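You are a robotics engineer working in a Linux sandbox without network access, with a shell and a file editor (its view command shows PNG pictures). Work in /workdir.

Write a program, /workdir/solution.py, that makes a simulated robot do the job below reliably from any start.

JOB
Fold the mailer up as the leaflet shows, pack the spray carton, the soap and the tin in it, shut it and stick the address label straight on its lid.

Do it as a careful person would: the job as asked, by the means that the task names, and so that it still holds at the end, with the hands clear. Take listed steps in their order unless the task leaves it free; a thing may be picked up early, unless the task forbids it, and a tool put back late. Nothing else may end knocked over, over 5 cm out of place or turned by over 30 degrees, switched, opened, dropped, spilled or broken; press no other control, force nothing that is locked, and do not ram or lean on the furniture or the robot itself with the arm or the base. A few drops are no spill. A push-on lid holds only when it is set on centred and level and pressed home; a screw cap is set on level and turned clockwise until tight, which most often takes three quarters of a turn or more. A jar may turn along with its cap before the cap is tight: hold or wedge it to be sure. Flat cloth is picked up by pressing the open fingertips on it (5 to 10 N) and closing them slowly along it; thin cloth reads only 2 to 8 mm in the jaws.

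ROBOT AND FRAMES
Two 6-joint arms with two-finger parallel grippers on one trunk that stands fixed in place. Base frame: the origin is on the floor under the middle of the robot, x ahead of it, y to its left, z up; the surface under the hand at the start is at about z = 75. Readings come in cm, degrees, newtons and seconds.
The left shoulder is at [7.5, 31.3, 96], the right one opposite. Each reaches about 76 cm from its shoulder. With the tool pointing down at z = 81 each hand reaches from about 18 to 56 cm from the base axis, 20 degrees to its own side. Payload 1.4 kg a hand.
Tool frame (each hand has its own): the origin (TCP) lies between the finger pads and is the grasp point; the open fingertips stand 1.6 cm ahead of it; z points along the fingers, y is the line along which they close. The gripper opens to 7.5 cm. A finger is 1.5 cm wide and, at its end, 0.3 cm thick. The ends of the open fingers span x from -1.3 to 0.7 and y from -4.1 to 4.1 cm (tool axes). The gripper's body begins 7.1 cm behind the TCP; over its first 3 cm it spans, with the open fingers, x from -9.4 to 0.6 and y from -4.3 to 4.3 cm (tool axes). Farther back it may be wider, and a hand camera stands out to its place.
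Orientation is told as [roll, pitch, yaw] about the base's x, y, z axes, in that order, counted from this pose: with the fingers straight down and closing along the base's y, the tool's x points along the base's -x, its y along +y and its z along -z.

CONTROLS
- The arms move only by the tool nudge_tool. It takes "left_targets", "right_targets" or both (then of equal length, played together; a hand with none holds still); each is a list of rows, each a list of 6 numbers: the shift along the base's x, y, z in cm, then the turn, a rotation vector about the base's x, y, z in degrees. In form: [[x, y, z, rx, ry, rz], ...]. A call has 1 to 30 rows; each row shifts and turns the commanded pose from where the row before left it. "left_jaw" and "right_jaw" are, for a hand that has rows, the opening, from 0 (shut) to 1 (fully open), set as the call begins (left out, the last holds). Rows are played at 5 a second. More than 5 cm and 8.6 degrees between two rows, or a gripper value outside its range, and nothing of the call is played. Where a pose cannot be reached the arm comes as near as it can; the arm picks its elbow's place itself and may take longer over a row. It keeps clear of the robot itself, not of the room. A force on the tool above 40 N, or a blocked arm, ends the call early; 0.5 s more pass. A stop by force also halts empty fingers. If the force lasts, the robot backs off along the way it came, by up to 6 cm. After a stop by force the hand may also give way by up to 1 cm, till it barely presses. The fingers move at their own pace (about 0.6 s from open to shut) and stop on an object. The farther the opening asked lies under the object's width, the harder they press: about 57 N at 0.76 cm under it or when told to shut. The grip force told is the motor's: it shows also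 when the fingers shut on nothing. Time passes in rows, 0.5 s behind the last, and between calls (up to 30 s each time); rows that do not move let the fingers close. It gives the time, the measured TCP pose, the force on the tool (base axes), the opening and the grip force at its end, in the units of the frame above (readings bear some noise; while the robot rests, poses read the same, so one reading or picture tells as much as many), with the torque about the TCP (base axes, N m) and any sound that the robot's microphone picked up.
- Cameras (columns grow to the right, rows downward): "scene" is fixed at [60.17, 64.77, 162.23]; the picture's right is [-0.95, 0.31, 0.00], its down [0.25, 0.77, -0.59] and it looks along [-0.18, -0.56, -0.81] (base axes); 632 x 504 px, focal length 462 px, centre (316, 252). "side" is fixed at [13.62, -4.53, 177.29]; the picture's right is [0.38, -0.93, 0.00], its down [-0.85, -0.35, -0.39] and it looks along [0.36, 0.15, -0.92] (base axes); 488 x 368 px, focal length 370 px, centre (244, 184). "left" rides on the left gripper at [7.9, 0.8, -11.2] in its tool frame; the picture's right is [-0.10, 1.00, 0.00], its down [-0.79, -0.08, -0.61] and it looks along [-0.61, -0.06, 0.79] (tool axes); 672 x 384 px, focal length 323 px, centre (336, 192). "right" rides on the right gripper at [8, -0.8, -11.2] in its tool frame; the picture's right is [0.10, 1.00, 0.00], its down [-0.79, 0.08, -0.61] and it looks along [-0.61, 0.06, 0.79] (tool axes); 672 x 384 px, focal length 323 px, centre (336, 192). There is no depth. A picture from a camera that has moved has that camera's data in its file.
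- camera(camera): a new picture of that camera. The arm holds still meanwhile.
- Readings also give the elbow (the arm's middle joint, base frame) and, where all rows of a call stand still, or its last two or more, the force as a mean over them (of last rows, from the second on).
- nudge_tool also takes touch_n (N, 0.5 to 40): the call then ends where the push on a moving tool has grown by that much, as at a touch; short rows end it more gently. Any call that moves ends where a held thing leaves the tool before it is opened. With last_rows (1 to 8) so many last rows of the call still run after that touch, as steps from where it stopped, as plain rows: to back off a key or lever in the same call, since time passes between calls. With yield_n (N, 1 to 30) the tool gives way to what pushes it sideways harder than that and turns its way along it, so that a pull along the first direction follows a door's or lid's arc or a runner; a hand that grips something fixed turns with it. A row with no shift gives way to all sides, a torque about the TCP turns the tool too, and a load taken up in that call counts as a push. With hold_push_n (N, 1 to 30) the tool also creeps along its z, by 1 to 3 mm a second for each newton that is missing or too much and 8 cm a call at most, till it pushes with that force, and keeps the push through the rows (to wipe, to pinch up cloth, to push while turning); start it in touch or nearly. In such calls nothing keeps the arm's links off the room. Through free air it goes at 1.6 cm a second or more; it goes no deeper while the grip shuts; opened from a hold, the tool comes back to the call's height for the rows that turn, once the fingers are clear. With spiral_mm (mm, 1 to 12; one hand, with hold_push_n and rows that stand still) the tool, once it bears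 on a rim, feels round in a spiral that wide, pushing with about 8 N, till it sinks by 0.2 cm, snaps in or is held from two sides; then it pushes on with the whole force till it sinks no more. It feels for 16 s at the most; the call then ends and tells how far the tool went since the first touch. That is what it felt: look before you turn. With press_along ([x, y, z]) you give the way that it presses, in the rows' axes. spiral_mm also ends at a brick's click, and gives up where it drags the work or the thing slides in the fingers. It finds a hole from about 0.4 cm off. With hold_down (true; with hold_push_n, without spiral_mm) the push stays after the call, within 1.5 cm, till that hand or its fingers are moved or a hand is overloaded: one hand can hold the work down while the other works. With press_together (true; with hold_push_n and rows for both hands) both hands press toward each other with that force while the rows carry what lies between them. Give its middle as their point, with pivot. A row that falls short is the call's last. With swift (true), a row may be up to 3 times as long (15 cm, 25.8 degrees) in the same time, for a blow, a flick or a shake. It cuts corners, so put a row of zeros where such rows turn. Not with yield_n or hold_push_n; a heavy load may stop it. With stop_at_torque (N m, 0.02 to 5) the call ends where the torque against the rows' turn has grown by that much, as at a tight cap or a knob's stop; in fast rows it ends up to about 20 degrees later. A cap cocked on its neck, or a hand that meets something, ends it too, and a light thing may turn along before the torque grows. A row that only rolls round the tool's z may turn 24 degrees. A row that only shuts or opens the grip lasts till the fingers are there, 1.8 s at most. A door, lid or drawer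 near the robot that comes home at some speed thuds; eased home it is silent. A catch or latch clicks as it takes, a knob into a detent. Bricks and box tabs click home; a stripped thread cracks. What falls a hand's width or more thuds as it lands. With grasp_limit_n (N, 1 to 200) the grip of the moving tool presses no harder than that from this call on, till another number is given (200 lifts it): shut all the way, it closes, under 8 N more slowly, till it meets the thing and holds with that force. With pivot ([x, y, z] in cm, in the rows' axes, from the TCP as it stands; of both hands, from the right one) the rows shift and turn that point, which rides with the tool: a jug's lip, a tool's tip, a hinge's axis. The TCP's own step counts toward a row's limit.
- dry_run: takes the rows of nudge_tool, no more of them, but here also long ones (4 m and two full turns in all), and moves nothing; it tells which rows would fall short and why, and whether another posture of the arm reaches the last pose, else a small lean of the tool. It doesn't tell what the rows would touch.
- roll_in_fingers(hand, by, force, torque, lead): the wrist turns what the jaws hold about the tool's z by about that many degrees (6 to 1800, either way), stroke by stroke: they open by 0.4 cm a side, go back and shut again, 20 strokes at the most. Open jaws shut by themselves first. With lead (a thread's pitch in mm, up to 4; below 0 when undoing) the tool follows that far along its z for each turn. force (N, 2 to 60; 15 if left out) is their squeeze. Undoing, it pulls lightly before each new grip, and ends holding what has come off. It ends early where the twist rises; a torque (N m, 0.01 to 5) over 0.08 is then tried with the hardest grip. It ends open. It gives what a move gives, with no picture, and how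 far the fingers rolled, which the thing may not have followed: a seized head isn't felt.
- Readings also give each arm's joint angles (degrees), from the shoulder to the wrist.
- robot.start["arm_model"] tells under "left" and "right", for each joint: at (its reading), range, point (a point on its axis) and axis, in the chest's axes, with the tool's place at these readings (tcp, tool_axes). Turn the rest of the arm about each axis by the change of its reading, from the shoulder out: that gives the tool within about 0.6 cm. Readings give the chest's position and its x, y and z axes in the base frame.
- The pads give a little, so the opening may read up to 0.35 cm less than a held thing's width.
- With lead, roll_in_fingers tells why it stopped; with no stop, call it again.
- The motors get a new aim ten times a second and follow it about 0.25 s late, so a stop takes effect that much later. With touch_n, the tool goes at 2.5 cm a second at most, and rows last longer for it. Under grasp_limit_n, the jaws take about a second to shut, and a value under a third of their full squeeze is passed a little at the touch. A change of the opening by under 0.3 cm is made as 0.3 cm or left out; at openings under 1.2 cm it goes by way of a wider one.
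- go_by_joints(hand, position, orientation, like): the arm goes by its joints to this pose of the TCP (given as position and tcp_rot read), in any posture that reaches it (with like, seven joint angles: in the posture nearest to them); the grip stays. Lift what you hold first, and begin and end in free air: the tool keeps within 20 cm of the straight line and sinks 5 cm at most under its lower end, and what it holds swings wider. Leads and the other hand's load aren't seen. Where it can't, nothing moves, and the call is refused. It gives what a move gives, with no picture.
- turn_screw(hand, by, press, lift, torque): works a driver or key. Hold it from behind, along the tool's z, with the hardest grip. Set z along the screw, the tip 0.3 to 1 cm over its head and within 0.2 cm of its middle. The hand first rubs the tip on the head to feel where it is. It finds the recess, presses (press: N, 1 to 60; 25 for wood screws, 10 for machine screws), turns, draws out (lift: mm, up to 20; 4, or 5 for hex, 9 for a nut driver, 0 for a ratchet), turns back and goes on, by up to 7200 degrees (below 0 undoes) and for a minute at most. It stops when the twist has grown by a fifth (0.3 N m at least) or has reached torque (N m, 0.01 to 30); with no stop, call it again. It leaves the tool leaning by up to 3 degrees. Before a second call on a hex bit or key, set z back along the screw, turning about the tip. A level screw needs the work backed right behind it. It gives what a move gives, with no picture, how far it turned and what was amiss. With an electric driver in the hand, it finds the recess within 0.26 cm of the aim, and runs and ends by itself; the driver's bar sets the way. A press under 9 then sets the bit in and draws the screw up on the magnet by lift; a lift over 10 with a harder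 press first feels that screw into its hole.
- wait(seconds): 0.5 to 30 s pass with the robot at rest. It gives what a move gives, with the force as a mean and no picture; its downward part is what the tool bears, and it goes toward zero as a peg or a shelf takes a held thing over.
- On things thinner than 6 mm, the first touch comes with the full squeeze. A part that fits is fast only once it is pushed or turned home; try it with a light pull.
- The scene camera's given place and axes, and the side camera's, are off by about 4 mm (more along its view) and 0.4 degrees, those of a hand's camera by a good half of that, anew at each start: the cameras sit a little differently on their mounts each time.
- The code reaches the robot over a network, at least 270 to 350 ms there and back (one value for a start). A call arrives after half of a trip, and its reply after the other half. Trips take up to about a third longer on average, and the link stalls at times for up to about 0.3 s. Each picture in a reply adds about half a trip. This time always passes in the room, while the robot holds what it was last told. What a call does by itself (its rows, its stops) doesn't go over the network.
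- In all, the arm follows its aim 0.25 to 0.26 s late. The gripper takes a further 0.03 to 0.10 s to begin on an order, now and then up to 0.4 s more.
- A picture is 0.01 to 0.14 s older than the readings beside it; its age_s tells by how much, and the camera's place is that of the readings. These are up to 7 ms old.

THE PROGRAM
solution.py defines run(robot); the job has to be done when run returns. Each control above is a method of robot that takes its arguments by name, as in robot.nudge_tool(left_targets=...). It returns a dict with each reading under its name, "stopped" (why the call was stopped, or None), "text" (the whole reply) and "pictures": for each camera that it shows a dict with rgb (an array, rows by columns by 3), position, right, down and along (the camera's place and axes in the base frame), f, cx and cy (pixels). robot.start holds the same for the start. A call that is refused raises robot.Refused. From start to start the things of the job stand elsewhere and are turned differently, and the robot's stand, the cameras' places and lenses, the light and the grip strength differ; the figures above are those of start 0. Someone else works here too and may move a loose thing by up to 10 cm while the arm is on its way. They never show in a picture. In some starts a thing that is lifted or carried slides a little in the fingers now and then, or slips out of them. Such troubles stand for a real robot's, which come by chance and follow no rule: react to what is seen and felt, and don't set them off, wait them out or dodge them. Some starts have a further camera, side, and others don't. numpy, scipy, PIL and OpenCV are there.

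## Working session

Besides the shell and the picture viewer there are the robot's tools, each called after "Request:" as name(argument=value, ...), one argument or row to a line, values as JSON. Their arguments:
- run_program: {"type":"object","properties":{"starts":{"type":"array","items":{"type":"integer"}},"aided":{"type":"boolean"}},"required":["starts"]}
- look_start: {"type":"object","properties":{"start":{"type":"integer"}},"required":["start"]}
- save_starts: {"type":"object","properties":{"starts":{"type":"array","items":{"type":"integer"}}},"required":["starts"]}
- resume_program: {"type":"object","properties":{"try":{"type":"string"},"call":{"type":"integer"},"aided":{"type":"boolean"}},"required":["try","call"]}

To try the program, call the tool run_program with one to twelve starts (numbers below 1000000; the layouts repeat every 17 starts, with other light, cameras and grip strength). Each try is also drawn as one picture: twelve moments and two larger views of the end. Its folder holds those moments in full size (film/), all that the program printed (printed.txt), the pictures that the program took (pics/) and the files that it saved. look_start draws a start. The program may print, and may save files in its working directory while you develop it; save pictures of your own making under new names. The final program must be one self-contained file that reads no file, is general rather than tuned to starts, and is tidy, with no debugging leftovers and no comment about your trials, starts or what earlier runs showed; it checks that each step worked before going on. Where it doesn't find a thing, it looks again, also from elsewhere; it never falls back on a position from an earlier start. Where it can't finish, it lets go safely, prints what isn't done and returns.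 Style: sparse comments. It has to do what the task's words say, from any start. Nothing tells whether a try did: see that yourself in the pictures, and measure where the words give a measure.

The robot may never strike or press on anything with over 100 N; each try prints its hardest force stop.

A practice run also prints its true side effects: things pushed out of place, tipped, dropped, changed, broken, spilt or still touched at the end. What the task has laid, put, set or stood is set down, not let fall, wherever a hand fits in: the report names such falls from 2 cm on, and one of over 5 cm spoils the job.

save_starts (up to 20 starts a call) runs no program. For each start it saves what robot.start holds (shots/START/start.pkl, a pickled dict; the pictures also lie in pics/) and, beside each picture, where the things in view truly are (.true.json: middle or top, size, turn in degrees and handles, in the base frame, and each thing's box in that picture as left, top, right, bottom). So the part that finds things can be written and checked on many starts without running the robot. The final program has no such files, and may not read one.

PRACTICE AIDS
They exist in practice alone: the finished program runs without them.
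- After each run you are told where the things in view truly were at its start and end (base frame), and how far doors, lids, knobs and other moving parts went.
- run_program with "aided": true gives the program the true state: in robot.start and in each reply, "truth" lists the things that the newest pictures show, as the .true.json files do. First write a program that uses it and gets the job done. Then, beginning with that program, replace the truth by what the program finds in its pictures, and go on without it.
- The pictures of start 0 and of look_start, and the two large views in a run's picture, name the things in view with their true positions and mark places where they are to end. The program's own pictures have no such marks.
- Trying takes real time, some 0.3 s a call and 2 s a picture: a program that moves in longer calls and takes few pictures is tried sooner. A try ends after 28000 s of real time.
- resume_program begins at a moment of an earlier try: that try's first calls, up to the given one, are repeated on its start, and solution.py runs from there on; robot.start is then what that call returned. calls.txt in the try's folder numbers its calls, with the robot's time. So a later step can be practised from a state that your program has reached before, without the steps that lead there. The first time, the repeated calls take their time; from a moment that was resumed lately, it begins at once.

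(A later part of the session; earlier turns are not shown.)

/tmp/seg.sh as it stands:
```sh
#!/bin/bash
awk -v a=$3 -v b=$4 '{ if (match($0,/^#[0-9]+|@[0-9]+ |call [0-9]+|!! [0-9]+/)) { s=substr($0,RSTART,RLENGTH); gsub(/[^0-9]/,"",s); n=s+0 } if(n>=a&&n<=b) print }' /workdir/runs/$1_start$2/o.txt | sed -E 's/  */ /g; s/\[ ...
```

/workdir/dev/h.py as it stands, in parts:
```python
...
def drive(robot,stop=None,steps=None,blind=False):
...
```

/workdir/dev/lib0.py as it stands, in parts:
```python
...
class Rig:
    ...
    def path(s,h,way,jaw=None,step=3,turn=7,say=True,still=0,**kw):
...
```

```bash
cd /workdir; /tmp/seg.sh 126 226 250 400 | sed -E 's/ at \[.*\| F/ F/; s/\| [a-z@].*//; s/<function|lambda|call.*//' | cut -c1-110; /tmp/seg.sh 127 243 27 90 | grep -v "^#.* l "
```

```text
#250 L156 l [0.2 4 6.2] e [-0.5 0.2 0.1] F [-7 -1 17] g 5.18 
#251 L157 l [0.2 4 6.2] e [-0.5 0.2 0.1] F [-3 0 21] g 5.18 | 
#252 L123 r [4.1 -9.6 5.3] e [0.2 0.2 0.1] F [-4 -5 0] g 0.21 | 
#253 grip r 3.51 0.1 
#254 L124 r [2.1 -16.6 14.3] e [0.2 -0 0.3] F [-1 1 -3] g 3.51 
#255 L159 l [0.2 4 6.2] e [-0.6 0.2 0.1] F [-1 0 21] g 5.19 | 
#256 L175 r [-0.5 -13 14] e [-0.1 0 -0.2] F [-5 -5 -2] g 0.0 
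 @259 L183 F 87.4/86.7 B 90.0/90.8
#260 L159 l [0.2 3.9 6.2] e [-0.6 0.1 0.1] F [0 2 21] g 5.53 
 @263 L183 F 85.5/84.9 B 89.0/89.7
== nudge -0.4 
#264 L159 l [0.1 3.9 6.2] e [-0.6 0.1 0.1] F [-3 0 22] g 5.54 
#265 L159 l [0.1 3.9 6.2] e [-0.6 0.1 0.1] F [-3 0 22] g 5.54 
#266 L159 l [0 3.9 6.2] e [-0.6 0.1 0.1] F [-3 0 21] g 5.54 
#267 L159 l [-0 3.9 6.2] e [-0.7 0.1 0.1] F [-3 0 21] g 5.54 
#268 L159 l [-0.1 3.9 6.2] e [-0.7 0.1 0.1] F [-3 -1 21] g 5.54 
 @271 L0 F 82.8/82.4 B 91.8/92.4
== ease_walls 
 @274 L183 F 82.9/82.4 B 91.8/92.4
#275 L159 l [-0.1 3.9 6.2] e [-0.7 0.1 0.1] F [0 1 19] g 5.54 | 
#276 L159 l [-0 3.9 6.2] e [-0.7 0.1 0.1] F [3 1 16] g 5.55 
#277 L159 l [0 3.9 6.2] e [-0.5 0.2 0.1] F [2 -1 18] g 5.55 
#278 L159 l [0.1 3.9 6.2] e [-0.4 0.1 0.1] F [3 0 18] g 5.55 
 @281 L183 F 87.5/86.9 B 86.8/87.6
== nudge 0.5 
#282 L159 l [0.2 3.9 6.2] e [-0.4 0 0.1] F [1 0 17] g 5.55 | 
#283 L159 l [0.2 3.9 6.2] e [-0.4 0.1 0.1] F [2 -1 18] g 5.55 
#284 L159 l [0.3 3.9 6.2] e [-0.3 0.1 0] F [2 -1 17] g 5.55 
#285 L159 l [0.3 3.9 6.2] e [-0.3 0.1 0] F [3 -1 18] g 5.55 | 
#286 L159 l [0.4 3.9 6.2] e [-0.2 0.1 0] F [3 -1 18] g 5.55 
 @289 L0 F 91.6/90.9 B 83.0/83.7
== ease_walls 
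 @292 L183 F 91.8/91.0 B 82.9/83.6
#293 L159 l [0.3 3.9 6.2] e [-0.1 0.1 -0] F [-1 -2 19] g 5.55 
#294 L159 l [0.3 3.9 6.2] e [-0.3 0.2 -0] F [-2 -2 21] g 5.55 
#295 L159 l [0.2 3.9 6.2] e [-0.2 0.2 -0] F [-2 -2 22] g 5.55 | 
#296 L159 l [0.2 3.9 6.2] e [-0.4 0.2 0] F [-4 -1 22] g 5.54 
 @299 L183 F 88.2/87.5 B 86.5/87.1
== nudge -0.2 
#300 L159 l [0.1 3.9 6.2] e [-0.4 0.2 0] F [-2 -1 20] g 5.55 
#301 L159 l [0.1 3.9 6.2] e [-0.3 0.4 0] F [-5 -2 23] g 5.54 
#302 L159 l [0 3.9 6.2] e [-0.5 0.2 0] F [-2 -1 22] g 5.54 
 @305 L0 F 86.1/85.6 B 88.4/89.1
== nudge -0.2 
#306 L159 l [-0 3.9 6.2] e [-0.4 0.2 0] F [-2 0 21] g 5.54 | 
#307 L159 l [-0.1 3.9 6.2] e [-0.5 0.2 0.1] F [-3 -1 22] g 5.54 
#308 L159 l [-0.1 3.9 6.2] e [-0.7 0.2 0.1] F [-3 0 22] g 5.55 
 @311 L0 F 83.0/82.6 B 91.8/92.4
== nudge 0.2 
#312 L159 l [-0.1 3.9 6.2] e [-0.6 0.2 0.1] F [4 1 20] g 5.55 
 @315 L0 F 84.3/83.7 B 90.6/91.2
== ease_walls 
 @318 L183 F 84.3/83.7 B 90.6/91.2
#319 L159 l [-0 3.9 6.2] e [-0.4 0.1 0.1] F [3 -1 18] g 5.55 
#320 L159 l [0 3.9 6.2] e [-0.5 0.1 0.1] F [3 1 18] g 5.55 | 
#321 L159 l [0.1 3.9 6.2] e [-0.4 0.3 0] F [3 0 18] g 5.55 
 @324 L183 F 87.6/86.9 B 87.1/87.8
== end 
 @27 spray [31.5 49.1 121.9] err [-0 0.5 -0.1] 135 0.9
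#29 L136 r [27.6 -22.2 12.5] e [0.1 -0 0.1] F [2 3 0] g 2.0 | 
 @30 soap [27 -19.4 93.1] err [-0.2 0.5 -0.9] 122 0.85
#31 L54 r [27 -19.4 6.2] e [-0 -0 0] F [2 0 1] g 2.0 | 
 @32 soap [27 -19.5 92.8] err [-0.2 0.4 -1.2] 115 0.87
#33 L74 r [27 -19.5 1.7] e [-0.1 -0.1 0.1] F [-1 -1 12] g 2.0 | 
#34 L76 r [28.5 -40 1.7] e [-0.8 0.1 0.2] F [-2 4 13] g 2.04 | 
#35 L78 r [28.5 -40 7.7] e [-0.3 -0 -0.1] F [-2 1 -2] g 2.0 | 
 @36 soap [27.5 -40 44.2] err [-0.4 0.2 0.2] 115 0.73
#37 L79 r [28.5 -40 13] e [-0.2 -0 -0.1] F [0 1 -4] g 2.0 | 
 @39 tin [48.5 31.1 -0.1] err [-0.2 0.4 -0] 36 1.0
 @41 tin [48.5 31.1 0] err [-0.2 0.4 -0] 36 1.0
 @45 tin [54.3 35 -0] err [-0 0.5 -0] 36 1.0
== end call 46 t 86 real 98 | @28.8,15.5,-24
```

```bash
cd /workdir; cat > solution.py <<'E'
import sys; sys.path.insert(0,'/workdir/dev'); import h
def run(robot): h.drive(robot,stop='drag')
E
grep "^== " runs/122_start243/o.txt | cut -c1-60 | head -5; cat > solution.py <<'E'
import sys; sys.path.insert(0,'/workdir/dev'); import h
def run(robot): h.drive(robot,steps=[('clear_table',),('pack',h.M.Soap)][:1])
E
```

```text
== no side camera
== survey call 0 t 0 |  @28.8,15.5,-24
== clear_table call 19 t 22 |  @28.8,15.5,-24
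== drag call 55 t 109 |  @28.8,15.5,-24
== raise_flaps 1 call 74 t 141 |  @34.3,10.4,-2
```

Request:
resume_program(
  try="122_start243",
  call=55,
  aided=true,
)

```text
start 243: the program ran to its end; ended at 137 s after 9 calls; force stops 0; side effects: none; picture: runs/128_start243/film.png
truly, at the start (base frame, cm): mailer middle [28.8, 15.5, 75.1], turned -114.0 degrees; spray carton middle [38.8, 46.6, 75.9], turned -67.0 degrees; mailer inside top [29.2, 15.3, 75.3], turned -114.0 degrees; soap middle [27.2, -19.9, 75.8], turned -86.0 degrees; tin middle [48.7, 30.7, 75.8], turned 78.0 degrees; address label middle [35.7, -27.0, 82.5], turned -96.0 degrees; mailer left outer wall middle [34.3, 27.6, 75.1], turned to -0.0 degrees (shut 90.0, open 0.0); mailer right back ear middle [32.0, 0.8, 75.1], turned to 0.0 degrees (shut 90.0, open 0.0); mailer right wall top middle [21.7, -0.1, 75.1], turned to 0.0 degrees (shut 90.0, open 0.0); mailer right outer wall middle [23.3, 3.3, 75.1], turned to -0.0 degrees (shut 90.0, open 0.0); mailer right inner wall middle [20.2, -3.5, 75.1], turned to 0.0 degrees (shut 90.0, open 0.0); mailer left wall top middle [35.8, 31.0, 75.1], turned to 0.0 degrees (shut 90.0, open 0.0); mailer left front ear middle [25.6, 30.1, 75.1], turned to -0.0 degrees (shut 90.0, open 0.0); mailer left back ear middle [41.9, 22.7, 75.1], turned to 0.0 degrees (shut 90.0, open 0.0); mailer front wall middle [20.5, 19.2, 75.1], turned to 0.0 degrees (shut 90.0, open 0.0); mailer left inner wall middle [37.4, 34.4, 75.1], turned to 0.0 degrees (shut 90.0, open 0.0)
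truly, at the end (base frame, cm): mailer middle [28.8, 15.5, 75.1], turned -114.0 degrees; spray carton middle [31.7, 48.6, 75.9], turned -58.0 degrees; mailer inside top [29.2, 15.3, 75.3], turned -114.0 degrees; soap middle [28.6, -40.1, 75.8], turned -142.0 degrees; tin middle [54.0, 34.4, 75.8], turned 82.0 degrees; address label middle [35.7, -27.0, 82.5], turned -96.0 degrees; label feeder middle [40.0, -27.4, 78.7], turned -96.0 degrees; mailer left inner wall middle [37.4, 34.4, 75.1], turned to 0.0 degrees (shut 90.0, open 0.0); mailer left lid wing middle [49.9, 18.3, 75.1], turned to 0.0 degrees (shut 90.0, open 0.0); mailer left back ear middle [41.9, 22.7, 75.1], turned to 0.0 degrees (shut 90.0, open 0.0); mailer left wall top middle [35.8, 31.0, 75.1], turned to 0.0 degrees (shut 90.0, open 0.0); mailer left outer wall middle [34.3, 27.6, 75.1], turned to -0.0 degrees (shut 90.0, open 0.0); mailer lid middle [45.2, 8.0, 75.1], turned to -0.0 degrees (shut 90.0, open 0.0); mailer back wall middle [37.1, 11.7, 75.1], turned to -0.0 degrees (shut 90.0, open 0.0); mailer left front ear middle [25.6, 30.1, 75.1], turned to -0.0 degrees (shut 90.0, open 0.0); mailer tuck flap middle [53.0, 4.5, 75.1], turned to -0.0 degrees (shut 90.0, open 0.0)
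truly, parts that move: mailer left outer wall turns from 90 (shut) to 0 (open) degrees: -0 at the start, -0 to -0 on the way, -0 at the end; mailer right back ear turns from 90 (shut) to 0 (open) degrees: 0 at the start, 0 to 0 on the way, 0 at the end; mailer right wall top turns from 90 (shut) to 0 (open) degrees: 0 at the start, 0 to 0 on the way, 0 at the end; mailer right outer wall turns from 90 (shut) to 0 (open) degrees: -0 at the start, -0 to -0 on the way, -0 at the end; mailer right inner wall turns from 90 (shut) to 0 (open) degrees: 0 at the start, 0 to 0 on the way, 0 at the end; mailer left wall top turns from 90 (shut) to 0 (open) degrees: 0 at the start, 0 to 0 on the way, 0 at the end; mailer left front ear turns from 90 (shut) to 0 (open) degrees: -0 at the start, -0 to -0 on the way, -0 at the end; mailer left back ear turns from 90 (shut) to 0 (open) degrees: 0 at the start, 0 to 0 on the way, 0 at the end
(np.float64(0.03999999999999915), 55) /workdir/runs/122_start243/hist.pkl 109.4 [53.64, 34.36, 89.84] [20.99, -26.07, 89.43]
```

```bash
cd /workdir; cat runs/128*/printed.txt; /tmp/seg.sh 128 243 27 190
```

```text
(np.float64(0.03999999999999915), 55) /workdir/runs/122_start243/hist.pkl 109.4 [53.64, 34.36, 89.84] [20.99, -26.07, 89.43]
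== clear_table call 55 t 109 | @28.8,15.5,-24
#56 L136 r [22 -28.1 12.5] e [-0.1 -0.2 0.1] F [3 3 0] g 2.0 | @=(28.8, 15.5, -24, 0)
 @57 soap [18.9 -25.2 77.7] err [-0.7 0.3 -0.3] 93 0.92
#58 L54 r [20.1 -25.2 6.2] e [-0.5 -0.1 -0.2] F [0 -2 1] g 2.0 | 
 @59 soap [18.9 -25.1 78.2] err [-0.7 0.4 0.2] 91 0.75
#60 L74 r [20.1 -25.1 1.7] e [-0.1 -0.1 0.6] F [0 0 15] g 1.96 | 
#61 L76 r [29.7 -40 1.7] e [-0.8 -0.2 0.3] F [-3 4 9] g 2.0 | 
#62 L78 r [29.7 -40 7.7] e [-0.3 -0.6 0.1] F [0 1 -3] g 2.0 | 
 @63 soap [28.4 -39.9 38.1] err [-0.2 0.2 0.1] 123 0.84
#64 L79 r [29.7 -40 13] e [-0.3 -0.5 0.1] F [0 0 -4] g 2.0 | 
== end call 64 t 137 real 29 | @28.8,15.5,-24
```

```bash
cd /workdir; ls dev dev/src; wc -l dev/src/*.py; cat dev/build.py
```

```text
dev:
__pycache__
build.py
calib.py
dry.py
dry2.py
e1.py
e10.py
e11.py
e12.py
e13.py
e14.py
e15.py
e2.py
e3.py
e4.py
e5.py
e6.py
e7.py
e8.py
e9.py
errmodel.py
h.py
job.py
job_old.py
kin.py
lay.py
lib0.py
lib1.py
lib2.py
model.py
mont.py
o.py
o.sh
reach.py
rect.py
src

dev/src:
a_base.py
b_see.py
c_rig.py
d_look.py
d_move.py
e_fold.py
e_pack.py
f_shut.py
g_label.py
h_job.py
  128 dev/src/a_base.py
  300 dev/src/b_see.py
   91 dev/src/c_rig.py
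  140 dev/src/d_look.py
   99 dev/src/d_move.py
  247 dev/src/e_fold.py
   52 dev/src/e_pack.py
   81 dev/src/f_shut.py
   68 dev/src/g_label.py
   21 dev/src/h_job.py
 1227 total
"""Formats dev/src into one file: build.py [target]"""
import ast,glob,io,sys,tokenize,re
WIDTH=120
src='\n'.join(open(f).read() for f in sorted(glob.glob('/workdir/dev/src/*.py')))
tree=ast.parse(src); lines=src.split('\n')
RENAME={'s':'self','h':'hand'}
for n in ast.walk(tree):
    if isinstance(n,ast.Name): assert n.id not in RENAME.values(),(n.id,n.lineno); n.id=RENAME.get(n.id,n.id)
    if isinstance(n,ast.arg): assert n.arg not in RENAME.values(); n.arg=RENAME.get(n.arg,n.arg)
P=ast._Precedence
class U(ast._Unparser):
    def bare(s,*nodes): s.set_precedence(P.TUPLE,*[n for n in nodes if isinstance(n,ast.Tuple) and len(n.elts)>1])
    def visit_Assign(s,n): s.bare(n.value); super().visit_Assign(n)
    def visit_Return(s,n): s.bare(n.value); super().visit_Return(n)
    def visit_For(s,n): super().visit_For(n)
    def visit_Call(s,n):
        if len(n.args)==1 and not n.keywords and isinstance(n.args[0],ast.GeneratorExp):
            s.set_precedence(P.ATOM,n.func); s.traverse(n.func); s.traverse(n.args[0])
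        else: super().visit_Call(n)
    def visit_BoolOp(s,n):
        prec=s.boolop_precedence[s.boolops[n.op.__class__.__name__]]
        def one(v): s.set_precedence(prec.next(),v); s.traverse(v)
        with s.require_parens(prec,n): s.interleave(lambda:s.write(f' {s.boolops[n.op.__class__.__name__]} '),one,n.values)
    def visit_UnaryOp(s,n):
        super().visit_UnaryOp(n)
def scan(t):
    """depth of each character (brackets count as outside), None inside strings"""
    d=0; out=[]; q=None
    for c in t:
        if q: out.append(None); q=None if c==q else q; continue
        if c in '\'"': q=c; out.append(None); continue
        if c in ')]}': d-=1
        out.append(d)
        if c in '([{': d+=1
    return out
def cuts(t):
    D=scan(t)
    def at(pattern,end=False): return [m.end() if end else m.start() for m in re.finditer(pattern,t) if D[m.start()]==0]
    if at(' for '): yield sorted(at(' for ')+[i for i in at(' if ') if i>at(' for ')[0]]); return
    commas=at(', ',True)
    for m in re.finditer('lambda [^:]*:',t): commas=[c for c in commas if not m.start()<c<m.end()]
    if commas: yield commas
    for p in (' if | else ',' or ',' and ',' [<>]=? ',r' [|] ',' & ',r' [-+] ',r' [*/@] '):
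        if at(p): yield at(p)
def groups(t):
    D=scan(t); G=[]
    for i,c in enumerate(t):
        if D[i]==0 and c in '([{': a=i
        if D[i]==0 and c in ')]}': G.append((a,i))
    return G
def aligned(t,col,tail,inside):
    """lines for t starting at column col; None if it will not fit"""
    if col+len(t)+tail<=WIDTH: return [t]
    if inside:
        for c in cuts(t):
            parts=[t[a:b].strip() for a,b in zip([0]+c,c+[len(t)])]; out=[]; shut=True
            for k,part in enumerate(parts):
                last=tail*(k==len(parts)-1)
                if not shut and col+len(out[-1].lstrip())+1+len(part)+last<=WIDTH: out[-1]+=' '+part; continue
                L=aligned(part,col,last,True)
                if L is None: return None
                out+=[' '*col*bool(out)+L[0]]+L[1:]; shut=len(L)>1
            return out
    best=None
    for a,b in groups(t):
        if col+a+1>WIDTH-24 or b-a<12: continue
        L=aligned(t[a+1:b],col+a+1,len(t)-b+tail,True)
        if L and (best is None or len(L)<len(best)): best=[t[:a+1]+L[0]]+L[1:]; best[-1]+=t[b:]
    return best
def wrapped(line):
    if len(line)<=WIDTH: return [line]
    pad=len(line)-len(line.lstrip()); t=line.strip(); options=[]
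    def finish(L): return [' '*pad+L[0]]+L[1:]
    if L:=aligned(t,pad,0,False): options.append((len(L)+max(len(l)-len(l.lstrip()) for l in L)/45,finish(L)))
    m=re.match(r'(return |(?:el)?if |while |[^=]*? [-+|&*/]?= )(.*?)(:?)$',t)
    if m and list(cuts(m[2])) and (L:=aligned(f'{m[1]}({m[2]}){m[3]}',pad,0,False)):
        if m[3] and len(L[1])-len(L[1].lstrip())==pad+4: L=L[:1]+['    '+l for l in L[1:]]
        options.append((len(L)+max(len(l)-len(l.lstrip()) for l in L)/45-1.6,finish(L)))
    extra=8 if t.endswith(':') else 4
    for a,b in groups(t):
        if pad+a<WIDTH and (L:=aligned(t[a+1:b],pad+extra,len(t)-b,True)):
            L=[' '*pad+t[:a+1],' '*(pad+extra)+L[0]]+L[1:]; L[-1]+=t[b:]; options.append((len(L)+.3,L))
    if not options: print('too long:',t[:80]); return [line]
    return min(options,key=lambda o:o[0])[1]
out=[]; before=None
for k,n in enumerate(tree.body):
    if k==0: out.append('"""'+n.value.value+'"""'); before=n; continue
    big=(ast.FunctionDef,ast.ClassDef); comments=[]; i=n.lineno-2
    while lines[i].startswith('#'): comments.insert(0,lines[i]); i-=1
    if isinstance(n,big) or isinstance(before,big): out+=['','']
    elif not lines[i].strip() and n.lineno!=before.lineno: out.append('')
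    out+=comments; text=U().visit(ast.Module([n],[])).split('\n'); doc=False; nested=[]
    for l in text:
        pad=len(l)-len(l.lstrip()); quotes=l.count('"""')
        if doc or quotes:
            out.append(l); doc^=quotes==1
            if len(l)>WIDTH: print('long doc:',l.strip()[:70],len(l))
            continue
        if not l.strip():
            if out[-1].strip() and not out[-1].endswith(':'): out.append('')
            continue
        if nested and pad<=nested[-1]:
            while nested and pad<=nested[-1]: nested.pop()
            if out[-1].strip(): out.append('')
        if l.lstrip().startswith('def '): nested.append(pad)
        out+=wrapped(l)
    before=n
text='\n'.join(out)+'\n'
for a,b in zip(ast.parse(text).body,tree.body):
    a,b=ast.dump(a),ast.dump(b)
    if a!=b: i=next(i for i in range(len(a)) if a[i]!=b[i]); raise SystemExit(f'differs: {a[i-200:i+100]}\n{b[i-200:i+100]}')
for l in lines:
    if '#' in l and (not l.startswith('#') or len(l)>WIDTH): print('comment:',l[:80])
open(sys.argv[1] if len(sys.argv)>1 else '/tmp/built.py','w').write(text); print(len(out),'lines')
```

```bash
cd /workdir; cat dev/src/a_base.py dev/src/b_see.py
```

```text
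"""Fold a mailer, pack three things in it, shut it and stick the address label on.

Lengths are in cm, angles in degrees, forces in N. Moves are given in the mailer's frame:
u away from the robot, v to the left, z up from the table. A side is 1 (left) or -1 (right).
"""
import contextlib
import copy
import re
import cv2
import numpy as np
from scipy.spatial.transform import Rotation

TABLE=75.
X,Y,Z=np.eye(3)
ZERO=np.zeros(3)
SIDES=(1,-1)
HAND={1:'left',-1:'right'}
DOWN=np.diag([-1.,1,-1])
TIP=np.array([.1,0,1.6])
JOINTS=[0,1,3,4,5,6]
STIFFNESS=np.array([75,80,80,13,10.5,10])
PLAY=np.array([.22,.03,.08,.05,.05,0])

class Failed(Exception):
    """A step did not work."""

def vec(*a): return np.array(a,float)
def norm(v): return float(np.linalg.norm(v))
def unit(v): return np.asarray(v,float)/(norm(v)+1e-9)
def sind(a): return np.sin(np.radians(a))
def cosd(a): return np.cos(np.radians(a))
def heading(v): return float(np.degrees(np.arctan2(v[1],v[0])))
def wrap(a,period=360): return (a+period/2)%period-period/2
def spin(axis,angle):
    x,y,z=axis; K=np.array([[0,-z,y],[z,0,-x],[-y,x,0]])
    return np.eye(3)+sind(angle)*K+(1-cosd(angle))*K@K
def rz(angle): return spin(Z,angle)
def rotvec(R): return Rotation.from_matrix(R).as_rotvec(degrees=True)
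def rotmat(v): return spin(unit(v),norm(v))
def tool(yaw,du=0,dv=0):
    """Fingers down, turned by yaw, their tips leaning toward +u by du and toward +v by dv."""
    a,b=spin(Y,-du),spin(X,dv)
    return (a@b if abs(sind(yaw))>.7 else b@a)@rz(yaw)@DOWN

class Arm:
    """Kinematics at the fingertips, allowing for joint offsets, friction and compliance."""
    def __init__(s,start,name):
        m=start['arm_model'][name]; chest=vec(*start['chest position'])
        side=1 if name=='left' else -1; s.name,s.lean,s.middle=name,vec(.2*side,-.9,0),vec(38,15*side,85)
        s.at=np.array(m['at'])[JOINTS]; s.limits=np.array(m['range'],float)[JOINTS]; s.limits[2,0]=34
        s.points=np.array(m['point'])[JOINTS]+chest; s.axes=[unit(m['axis'][j]) for j in JOINTS]
        s.R=Rotation.from_matrix(np.array(m['tool_axes']).T).as_matrix(); s.tip=m['tcp']+chest+s.R@TIP
        s.bias=np.zeros(17); s.contact=ZERO; s.sync(start)
    def fk(s,q,true=True):
        """Fingertips, tool axes, and the joints' points and axes: as they truly lie, or as they are read."""
        R,t,points,axes=np.eye(3),ZERO,[],[]
        if true:
            R=rotmat(vec(*s.bias[9:11],0)+s.lean); t=s.bias[6:9]+s.middle-R@s.middle; q=q+s.bias[:6]
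        for point,axis,angle in zip(s.points,s.axes,q-s.at):
            points.append(R@point+t); axes.append(R@axis)
            Q=spin(axis,angle); t=R@(point-Q@point)+t; R=R@Q
        return R@s.tip+t,R@s.R,np.array(points),np.array(axes)
    def ik(s,p,R,q,margin=2,true=True):
        """The joint angles that come nearest to a pose, and the miss."""
        low,high=s.limits[:,0]+margin,s.limits[:,1]-margin
        for _ in range(30):
            p0,R0,points,axes=s.fk(q,true)
            e=np.r_[p-p0,15*np.radians(rotvec(R@R0.T))]
            if norm(e)<.005: break
            J=np.vstack([np.cross(axes,p0-points).T,15*axes.T])
            for _ in range(2):
                d=np.degrees(np.linalg.solve(J.T@J+.3*np.eye(6),J.T@e)); J*=~((q<=low)&(d<0)|(q>=high)&(d>0))
            if norm(d)<.002: break
            q=np.clip(q+d*min(1,20/np.abs(d).max()),low,high)
        return q,norm(e)
    def solve(s,p,R,tolerance=.15):
        q,miss=s.ik(p,R,s.q)
        if miss>tolerance: raise Failed(f'the {s.name} hand cannot reach {p.round()}')
        return q
    def read(s,reply):
        R=Rotation.from_euler('xyz',reply[s.name+'_tcp_rot'],degrees=True).as_matrix()@DOWN
        return reply[s.name+'_position']+R@TIP,R
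    def motors(s,reply): return s.ik(*s.read(reply),np.array(reply[s.name+'_joint angles'])[JOINTS],-3,False)[0]
    def joints(s,reply):
        q=s.motors(reply)
        return q-PLAY*np.tanh((s.sent-q)/.2)
    def sync(s,reply):
        """Start afresh from where the arm is, as the robot does after a stop."""
        s.command=s.read(reply); s.q=s.sent=s.motors(reply)
        s.goal=s.fk(s.q)[:2]; s.lag=np.zeros(6); s.force=ZERO
    def trim(s,reply):
        """Take up half of what the hand misses its goal by in free air."""
        p,R=s.fk(s.joints(reply))[:2]; shift,turn=p-s.goal[0],rotvec(R@s.goal[1].T)
        if norm(shift)<1.8 and norm(turn)<7: s.command=s.command[0]+shift/2,rotmat(turn/2)@s.command[1]
    def posture(s,p,R): return s.ik(p,R,s.q*(np.arange(6)<5))[0]
    def plan(s,way,step,turn):
        """Poses at even steps along a way. Wide turns go round the way that the wrist allows."""
        poses=[]; (p0,R0),F0=s.goal,s.force
        for p,R,F in way:
            legs=[(p,R,F)]
            if norm(rotvec(R@R0.T))>110: legs.insert(0,((p+p0)/2,s.fk((s.posture(p0,R0)+s.posture(p,R))/2)[1],F0))
            for p,R,F in legs:
                r=rotvec(R@R0.T); n=int(max(norm(p-p0)/step,norm(r)/turn,norm(F-F0)/3)-1e-6)+1
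                poses+=[(p0+(p-p0)*k/n,rotmat(r*k/n)@R0,F0+(F-F0)*k/n) for k in range(1,n+1)]
                p0,R0,F0=p,R,F
        return poses
    def row(s,p,R,F):
        """The row that brings the fingertips to p, R while they push with F."""
        q=s.solve(p,R,5); p,R,points,axes=s.fk(q)
        band=vec(.36,.45+.016*norm((points[3]-points[1])[:2]),.38,.5,.42,.42)+PLAY
        s.lag=np.clip(s.lag+10*(q-s.q),-band,band); s.q,s.goal,s.force=q,(p,R),F
        load=np.cross(axes,p-points)@F+np.cross(axes,R@s.contact)@Z*F[2]
        s.sent=q+s.lag+np.degrees(load/100/STIFFNESS)
        p,R=s.fk(s.sent,False)[:2]; p0,R0=s.command; tcp=p0-R0@TIP
        d=np.r_[p-R@TIP-tcp,rotvec(R@R0.T)]; d/=max(1,norm(d[:3])/4.9,norm(d[3:])/8.5)
        R=rotmat(d[3:])@R0; s.command=(tcp+d[:3]+R@TIP,R)
        return d.tolist()

def hand_parts(gap):
    """Corners of the convex parts of a hand in its own axes, from the fingertips."""
    def block(xs,ys,depth): return [(x-.1,y,-depth) for x in xs for y in ys]
    def finger(side,sections): return [p for d,x in sections for p in block((-x,.6),(side*gap/2,side*(gap/2+.17+.32*min(d,7.7))),d)]
    parts=[finger(side,sections) for side in SIDES for sections in (((0,.4),(4,3.3)),((4,3.3),(6,5.4)),((6,5.4),(7.7,9.4),(8.7,9.4)))]
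    parts.append([p for d in (8.7,11.5) for p in block((-9.4,.6),(-4.3,4.3),d)])
    parts.append([(-4.5+r*cosd(a),r*sind(a),-d) for d,r in ((11.5,3),(24,3.7)) for a in range(0,360,45)])
    parts.append([p for d in (13.2,14.6) for p in block((-2,8),(-.7,.7),d)])
    parts.append([p for d in (12.3,15.6) for p in block((7.1,10.3),(-2.2,2.2),d)])
    return [np.array(part) for part in parts]
WOOD,TEAL=(165,138,105),(50,110,115)
def mirrored(half): return half+[(u,-v) for u,v in half[::-1]]
def cut_pattern():
    """Each panel of the flat mailer: its parent, a point and the axis of its crease, its outline."""
    cut={'base':(None,(0,0),Z,mirrored([(-5.64,9.83),(5.64,9.83)])),
         'front':('base',(-5.64,0),Y,mirrored([(-11.45,0.01),(-11.7,.7),(-12.5,1.1),(-12.5,9.48),(-5.64,9.48)])),
         'back':('base',(5.64,0),-Y,mirrored([(5.64,9.48),(12.53,9.48)])),
         'lid':('back',(12.53,0),-Y,mirrored([(12.53,8.7),(23.5,8.7)])),
         'tuck':('lid',(23.5,0),-Y,mirrored([(23.5,8.3),(28,8.2),(29.2,7.6),(29.65,6.4)]))}
    ear=[(5.9,9.48),(5.9,14.3),(6.3,14.6),(10.8,14.6),(12.15,12.1),(12.3,9.48)]
    wing=[(12.8,8.7),(13.05,10.2),(14.05,11.85),(15.55,13.35),(17.3,14.6),(20.6,14.6),(22.7,8.7)]
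    for side in SIDES:
        for name,parent,outline in (('front ear','front',[(-u,v) for u,v in ear]),('back ear','back',ear),('wing','lid',wing),
                ('outer','base',[(-5.78,9.83),(-5.78,16.73),(5.78,16.73),(5.78,9.83)]),
                ('top',('outer',side),[(-5.4,16.73),(-5.4,17.41),(5.4,17.41),(5.4,16.73)]),
                ('inner',('top',side),[(-5.4,17.41),(-5.1,24),(5.1,24),(5.4,17.41)])):
            cut[name,side]=(parent,(0,side*outline[0][1]),side*X,[(u,side*v) for u,v in outline])
    return cut
CUT=cut_pattern()

def flat(outline): return np.c_[np.array(outline,float),np.zeros(len(outline))]
def rectangle(length,width): return flat(mirrored([(-length/2,width/2),(length/2,width/2)]))
def circle(radius): return flat([(radius*cosd(a),radius*sind(a)) for a in range(0,360,20)])
def rim_points(corners,spacing):
    """Points along a polygon's sides, and the sides' directions."""
    points,tangents=[],[]
    for a,b in zip(corners,np.roll(corners,-1,0)):
        n=int(norm(b-a)/spacing+.5)
        points+=[a+(b-a)*(k+.5)/n for k in range(n)]; tangents+=[unit(b-a)]*n
    return np.array(points),np.array(tangents)
def twist(axis,point): return np.radians(np.r_[axis,np.cross(point,axis)])
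def slide(axis): return np.r_[ZERO,axis]

class Body:
    """A thing made of flat faces, with the figures (place, turn, crease angles) that pose it."""
    skin,matte=0,1
    def __init__(s,**pose): s.pose=dict(dict(x=0.,y=0.,z=0.,yaw=0.,pitch=0.,roll=0.),**pose)
    def __getitem__(s,key): return s.pose.get(key,0.)
    def posed(s,changes):
        other=copy.copy(s); other.pose={**s.pose,**changes}
        return other
    def origin(s): return vec(s['x'],s['y'],TABLE+s['z'])
    def axes(s): return rz(s['yaw'])@spin(Y,s['pitch'])@spin(X,s['roll'])
    def freedoms(s):
        c,R=s.origin(),s.axes()
        return dict(x=slide(X),y=slide(Y),z=slide(Z),yaw=twist(Z,c),pitch=twist(rz(s['yaw'])@Y,c),roll=twist(R@X,c))
    def faces(s):
        c,R,freedoms=s.origin(),s.axes(),s.freedoms()
        return [(corners,R,c,freedoms) for corners in s.shape]

class Mailer(Body):
    skin=.15
    def panels(s):
        placed={}
        for name,(parent,at,axis,outline) in CUT.items():
            if parent is None: R,t,freedoms=s.axes(),s.origin()+.15*Z,s.freedoms()
            else:
                _,R,t,freedoms=placed[parent]; p,Q=vec(*at,0),spin(axis,s[name])
                freedoms={**freedoms,name:twist(R@axis,t+R@p)}; R,t=R@Q,t+R@(p-Q@p)
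            placed[name]=(flat(outline),R,t,freedoms)
        return placed
    def faces(s): return list(s.panels().values())
    def surface(s,spacing):
        points=[]
        for corners,R,t,_ in s.faces():
            low,high=corners.min(0),corners.max(0)
            us,vs=[np.linspace(low[i],high[i],2*int((high[i]-low[i])/spacing+1)+1)[1::2] for i in (0,1)]
            points+=[t+R@vec(u,v,0) for u in us for v in vs if cv2.pointPolygonTest(corners[:,:2].astype('f4'),(u,v),False)>0]
        return np.array(points)
    @staticmethod
    def contrast(view): return view.teal
    @staticmethod
    def is_edge(inside,outside): return (tealness(inside)>.24)&(tealness(outside)<.2)

def prism(outline,height):
    top=outline+height*Z
    return [top]+[np.array([a,b,b-height*Z,a-height*Z]) for a,b in zip(top,np.roll(top,-1,0))]

class Carton(Body):
    name,side,size='spray carton',1,(10.5,3.4,1.8); shape=prism(rectangle(*size[:2]),size[2])
    looks=[(rectangle(10.5,3.4),(205,203,197))]; turns=range(0,180,12)
    @staticmethod
    def contrast(view): return -100*np.abs(warmth(view.rgb))
    @staticmethod
    def is_edge(inside,outside): return (np.abs(warmth(inside))<np.abs(warmth(outside))-.08)&(inside.mean(-1)>50)

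class Soap(Body):
    name,side,size='soap',-1,(7,4.6,1.7); shape=prism(rectangle(*size[:2]),size[2])
    looks=[(rectangle(7,4.6),(195,145,165)),(rectangle(4.4,2.6),(200,185,175))]; turns=range(0,180,15)
    @staticmethod
    def contrast(view): return 200*pinkness(view.rgb)
    @staticmethod
    def is_edge(inside,outside): return (pinkness(inside)>.04)&(pinkness(inside)>pinkness(outside)+.04)

class Tin(Body):
    name,side,size,matte='tin',1,(4.6,4.6,1.6),.25; shape=[circle(1.85)+1.6*Z]
    looks=[(circle(2.3),(150,120,55)),(circle(1.85),(65,80,65))]; turns=[0]
    @staticmethod
    def contrast(view): return view.rgb[...,2]-view.rgb[...,0]
    @staticmethod
    def is_edge(inside,outside): return warmth(outside)>warmth(inside)+.15

class Label(Body):
    """Its x runs from the end that overhangs the feeder to the end that sticks on it."""
    name,side,size='address label',-1,(8,6,7.55); shape=[rectangle(8,6)+7.55*Z]
    looks=[(rectangle(12,11.8)+4.3*X,(65,70,82)),(rectangle(8,6),(205,205,208))]; turns=range(-72,73,9)
    @staticmethod
    def contrast(view): return view.rgb[...,2].copy()
    @staticmethod
    def is_edge(inside,outside): return (inside[...,2]>1.1*outside[...,2])&(np.abs(warmth(inside))<.25)
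GOODS=(Carton,Soap,Tin)

def pinkness(rgb): return (rgb[...,::2].mean(-1)-rgb[...,1])/(rgb.mean(-1)+10)
def tealness(rgb): return (rgb[...,1:].min(-1)-rgb[...,0])/(rgb[...,1:].max(-1)+10)
def warmth(rgb): return (rgb[...,0]-rgb[...,2])/(rgb.mean(-1)+10)
def sample(image,at):
    return cv2.remap(image,at[...,0].astype('f4'),at[...,1].astype('f4'),cv2.INTER_LINEAR,borderMode=cv2.BORDER_REPLICATE)

class View:
    """A picture and the pose of its camera, corrected by the calibration and by its own small error."""
    def __init__(s,name,picture,rig):
        s.name,s.arm,s.bias=name,rig.arms.get(name),rig.bias[name]
        s.focal,s.centre=picture['f'],vec(picture['cx'],picture['cy'])-.5
        s.given=vec(*picture['position']),Rotation.from_matrix(np.array([picture[k] for k in ('right','down','along')]).T).as_matrix()
        s.slack=np.repeat([.1,.15],3)*(1+norm(s.arm.force)/10) if s.arm else np.repeat([.05,.03],3)
        s.error=np.zeros(6); s.size=picture['rgb'].shape[:2]
        s.stance={h:(arm,arm.joints(rig.last),rig.gap(h)) for h,arm in rig.arms.items()}
        if s.arm:
            p,R=s.arm.read(rig.last); s.given=R.T@(s.given[0]-p),R.T@s.given[1]
        s.rgb=cv2.GaussianBlur(picture['rgb'].astype('f4'),(0,0),.7)
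        s.teal=s.rgb@np.float32([-1,.5,.5]); s.place(); s.mask_robot()
    def place(s):
        mount=s.bias[-6:]+s.error
        if s.arm:
            p,R,points,axes=s.arm.fk(s.stance[s.name][1]); offset,turned=s.given
            s.freedoms=[twist(axis,point) for axis,point in zip(axes,points)]
            s.freedoms+=[slide(X),slide(Y),slide(Z),twist(X,s.arm.middle),twist(Y,s.arm.middle)]
        else:
            (p,R),offset,turned=s.given,ZERO,np.eye(3); s.freedoms=[]
        s.freedoms+=[slide(axis) for axis in R.T]+[twist(axis,p+R@offset) for axis in R.T]
        s.position,s.R=p+R@(offset+mount[:3]),R@rotmat(mount[3:])@turned
    def project(s,points):
        d=(points-s.position)@s.R
        return s.centre+s.focal*d[...,:2]/np.maximum(d[...,2:],.5),d[...,2]
    def polygon(s,corners,pairs=None):
        """Pixels of a polygon's corners, cut off where it passes behind the camera."""
        depth=s.project(corners)[1]-1.5; kept=[]
        for i,j in pairs or zip(range(len(corners)),np.roll(range(len(corners)),-1)):
            if depth[i]>0: kept.append(corners[i])
            if depth[i]*depth[j]<0: kept.append(corners[i]+(corners[j]-corners[i])*depth[i]/(depth[i]-depth[j]))
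        return np.int32(np.round(8*s.project(np.array(kept))[0])) if kept else None
    def mask_robot(s):
        s.robot=np.zeros(s.size,'u1'); cube=np.array([(x,y,z) for x in SIDES for y in SIDES for z in SIDES])
        for h,(arm,q,gap) in s.stance.items():
            p,R,points,_=arm.fk(q)
            parts=[p+part@R.T for part in hand_parts(gap)]
            if h==s.name: parts=parts[:7]
            else: parts+=[np.vstack([points[i]+3.4*cube,points[i+1]+3.4*cube]) for i in range(5)]
            for part in parts:
                n=len(part); outline=s.polygon(part,[(i,j) for i in range(n) for j in range(n)] if s.project(part)[1].min()<1.5 else None)
                if outline is not None: cv2.fillConvexPoly(s.robot,cv2.convexHull(outline),1,shift=3)
        s.robot=cv2.dilate(s.robot,np.ones((13,13) if s.arm else (7,7),'u1'))
        s.robot[:3]=s.robot[-3:]=s.robot[:,:3]=s.robot[:,-3:]=1
        teal=tealness(s.rgb); plain=(warmth(s.rgb)>.2)|(s.rgb.mean(-1)>120)
        s.evidence=np.float32(teal>.3)-np.float32(plain&(teal<.12)&(s.robot==0))
        s.evidence[:3]=s.evidence[-3:]=s.evidence[:,:3]=s.evidence[:,-3:]=0
    def lookup(s,image,points):
        pixels,depth=s.project(points)
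        column,line=[np.clip(np.round(pixels[...,i]),0,s.size[1-i]-1).astype(int)*(depth>1.5) for i in (0,1)]
        return image[line,column]
    def facing(s,body):
        return [(corners,R,t+body.skin*R[:,2]*np.sign((s.position-t)@R[:,2]),freedoms) for corners,R,t,freedoms in body.faces()]
    def silhouette(s,body):
        mask=np.zeros(s.size,'u1')
        for corners,R,t,_ in s.facing(body):
            outline=s.polygon(t+corners@R.T)
            if outline is not None: cv2.fillPoly(mask,[outline],1,shift=3)
        return mask
    def agreement(s,mailer):
        """The area, in square cm, of the mailer's outline that is teal, less the area that plainly is not."""
        return float(s.evidence[s.silhouette(mailer)>0].sum())*(max(norm(mailer.origin()-s.position),25)/s.focal)**2
    def edges(s,body,reach,keys):
        """How far the body's outline lies from the edges in the picture, and how that changes with each figure."""
        mask=s.silhouette(body); points,tangents,motions=[],[],[]
        for corners,R,t,freedoms in s.facing(body):
            p,d=rim_points(corners,.4); points.append(t+p@R.T); tangents.append(d@R.T)
            motions+=[[freedoms.get(k,np.zeros(6)) for k in keys]]*len(p)
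        points,tangents=np.vstack(points),np.vstack(tangents)
        at,depth=s.project(points); along=s.project(points+.05*tangents)[0]-at
        length=np.linalg.norm(along,axis=1)+1e-9; normal=along[:,::-1]*[1,-1]/length[:,None]
        scale=s.focal/np.maximum(depth,1); margin=np.maximum(2.2,.45*scale)[:,None]
        across=sample(mask.astype('f4'),np.stack([at-margin*normal,at+margin*normal],1))@[1,-1]
        keep=(np.abs(across)>.8)&(s.lookup(s.robot,points)==0)&(depth>4)&(length>.015*scale)
        if keep.sum()<4: return None
        at,scale,normal,points=at[keep],scale[keep],normal[keep]*np.sign(across[keep,None]),points[keep]
        steps=np.linspace(-1,1,41); span=np.maximum(reach*scale,2.5); width=np.maximum(span/16,1.2)[:,None]
        def probe(image,distance): return sample(image,at[:,None]+distance[...,None]*normal[:,None])
        distance=span[:,None]*steps; contrast=body.contrast(s)
        drop=probe(contrast,distance-width)-probe(contrast,distance+width)
        valid=body.is_edge(probe(s.rgb,distance-width-1.5),probe(s.rgb,distance+width+1.5))&(probe(s.robot,distance+width+1.5)==0)
        score=drop*valid*(1-.4*np.abs(steps)); rows=np.arange(len(at)); best=score.argmax(1)
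        found=(score[rows,best]>6)&(best>0)&(best<40)
        weight=np.maximum(drop-.7*drop[rows,best,None],0)*(np.abs(distance-distance[rows,best,None])<=2*width)
        miss=(weight*distance).sum(1)/(weight.sum(1)+1e-9)/scale
        gradient=np.c_[normal,-((at-s.centre)*normal).sum(1)/s.focal]@s.R.T
        wrench=np.c_[np.cross(points,gradient),gradient]
        moves=np.einsum('ij,ikj->ik',wrench,np.array(motions).reshape(len(keep),len(keys),6)[keep])
        return found,miss,np.hypot(.15,1.2/scale),moves,-wrench@np.array(s.freedoms).T

def fit(body,views,spread,reaches=(1.5,1,.6,.4,.3),calibrate=False):
    """Match a body's outline to the pictures. spread says how far each free figure may be off.

    Gives the posed body; its doubt holds what is left of each spread, its support the matched points and their share.
    """
    keys=list(spread); n=len(keys); body=body.posed({}); start=vec(*[body[k] for k in keys])
    blocks=[(v.error,v.slack) for v in views]; shared={}
    if calibrate:
        for v in views:
            if v.name not in shared:
                shared[v.name]=len(blocks); blocks.append((v.bias,[.7,.7,.7,3,2,3]+[1.5,1,.6,.2,.25]+[.2]*3+[.2]*3 if v.arm else [.45]*3+[.35]*3))
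    sigma=np.concatenate([list(spread.values())]+[b[1] for b in blocks]); ends=n+np.cumsum([0]+[len(b[0]) for b in blocks])
    for reach in reaches:
        terms=[]; tried=0
        for i,v in enumerate(views):
            seen=v.edges(body,reach,keys)
            if seen is None: continue
            found,miss,noise,moves,camera=seen; J=np.zeros((len(miss),len(sigma))); tried+=len(miss)
            J[:,:n]=moves; J[:,ends[i]:ends[i+1]]=camera[:,-6:]
            if calibrate: J[:,ends[shared[v.name]]:ends[shared[v.name]+1]]=camera
            terms.append(np.c_[miss,noise,J][found])
        terms=np.vstack(terms or [np.zeros((0,2+len(sigma)))]); miss,noise,J=terms[:,0],terms[:,1],terms[:,2:]
        off=np.concatenate([vec(*[body[k] for k in keys])-start]+[b[0] for b in blocks]); change=np.zeros(len(sigma))
        for tolerance in (1,.5,.3,.2,.2):
            left=miss-J@change; weight=1/(noise**2*(1+(left/np.maximum(tolerance*reach,.5*noise))**2)**2)
            information=J.T@(J*weight[:,None])+np.diag(sigma**-2.)
            change=np.linalg.solve(information,J.T@(weight*miss)-off/sigma**2)
        body.pose.update({k:body[k]+d for k,d in zip(keys,change)})
        for (values,_),first in zip(blocks,ends): values+=change[first:first+len(values)]
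        for v in views: v.place()
    body.doubt=dict(zip(keys,np.sqrt(np.diag(np.linalg.inv(information)))))
    matched=int((np.abs(left)<noise).sum()); body.support=matched,matched/max(tried,1)
    return body

def search(mailer,views,radius,turn,step=1.5):
    """The place and turn, near the given ones, at which most of the mailer falls on teal."""
    shifts=np.arange(-radius,radius+.01,step); shifts=np.array([(x,y,0) for x in shifts for y in shifts]); best=(-1e9,)
    points=mailer.surface(2.2)-mailer.origin()
    for angle in np.arange(-turn,turn+.01,3*step):
        cloud=np.float32(mailer.origin()+points@rz(angle).T+shifts[:,None])
        score=sum(v.lookup(v.evidence,cloud).sum(1) for v in views); k=score.argmax()
        best=max(best,(score[k],*shifts[k,:2],angle))
    return mailer.posed(dict(x=mailer['x']+best[1],y=mailer['y']+best[2],yaw=mailer['yaw']+best[3]))

class Plan:
    """The pictures laid together as seen from straight above, at one height."""
    CORNER,CELL=vec(8,-64),.5
    GRID=CORNER[:,None,None]+CELL*np.mgrid[:160,:264]
    def __init__(s,views,height):
        x,y=s.GRID; points=np.dstack([x,y,0*x+TABLE+height])
        total,weights=np.zeros((*x.shape,3),'f4')+1e-9*np.float32(WOOD),np.zeros(x.shape,'f4')+1e-9
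        for v in views:
            pixels,depth=v.project(points); ray=np.linalg.norm(points-v.position,axis=-1)
            weight=(v.lookup(v.robot,points)==0)*((v.position[2]-TABLE-height)/ray)**4/np.maximum(ray,25)**1.5
            total+=weight[...,None]*sample(v.rgb,pixels); weights+=weight
        s.rgb=total/weights[...,None]; s.seen=weights>1e-6
    @classmethod
    def cell(cls,points): return np.int32(np.clip(np.round((points[...,:2]-cls.CORNER)/cls.CELL),0,[159,263]))
    @classmethod
    def around(cls,p,radius): return np.hypot(cls.GRID[0]-p[0],cls.GRID[1]-p[1])<radius
    @classmethod
    def raster(cls,blocks,margin=0):
        mask=np.zeros(cls.GRID.shape[1:],'u1')
        for R,c,half in blocks: cv2.fillPoly(mask,[cls.cell(c+rectangle(*2*(half[:2]+margin))@R.T)[:,::-1].copy()],1)
        return mask
    @classmethod
    def leeway(cls,thing,mask):
        """How far a thing would stay from the marked cells, for each place that it could be slid to."""
        outline=cls.raster(blocks_of(thing.posed(dict(x=18,y=-54))))[:41,:41]
        inside,outside=[cv2.distanceTransform(m,cv2.DIST_L2,5) for m in (mask,1-mask)]
        return cv2.erode(outside-inside,outline)*cls.CELL
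    def spot(s,kind,areas,ground=WOOD):
        """For each area of the plan, the pose in it that looks most like a kind of thing, and how much so."""
        def traits(rgb): return np.float32(np.dstack([kind.matte*np.log(rgb.mean(-1)+15),warmth(rgb),3*pinkness(rgb)]))
        image=traits(s.rgb); n=int((np.abs(kind.looks[0][0]).max()+1.5)/s.CELL); scores=[]
        for yaw in kind.turns:
            model=np.zeros((8*n+4,8*n+4,3),'f4')+np.float32(ground); window=np.zeros(model.shape[:2],'u1')
            for outline,colour in kind.looks:
                corners=np.int32(8*(4*(outline@rz(yaw).T)[:,1::-1]/s.CELL+4*n+1.5))
                cv2.fillPoly(model,[corners],colour,shift=3); cv2.fillPoly(window,[corners],1,shift=3)
            model=traits(cv2.GaussianBlur(cv2.resize(model,(2*n+1,2*n+1),interpolation=cv2.INTER_AREA),(0,0),.6))
            window=cv2.dilate(window[2::4,2::4],np.ones((7,7),'u1')).astype('f4'); window/=window.sum()
            model-=(model*window[...,None]).sum((0,1))
            shared=sum(cv2.filter2D(image[...,c],-1,model[...,c]*window) for c in range(3))
            spread=cv2.filter2D((image**2).sum(-1),-1,window)-(cv2.filter2D(image,-1,window)**2).sum(-1)
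            scores.append(s.seen*2*shared/(spread+((model**2).sum(-1)*window).sum()))
        spots=[]
        for area in areas:
            score=np.array(scores)*area; k,i,j=np.unravel_index(score.argmax(),score.shape)
            spots.append((kind(x=s.GRID[0,i,j],y=s.GRID[1,i,j],yaw=kind.turns[k]),score[k,i,j]))
        return spots
```

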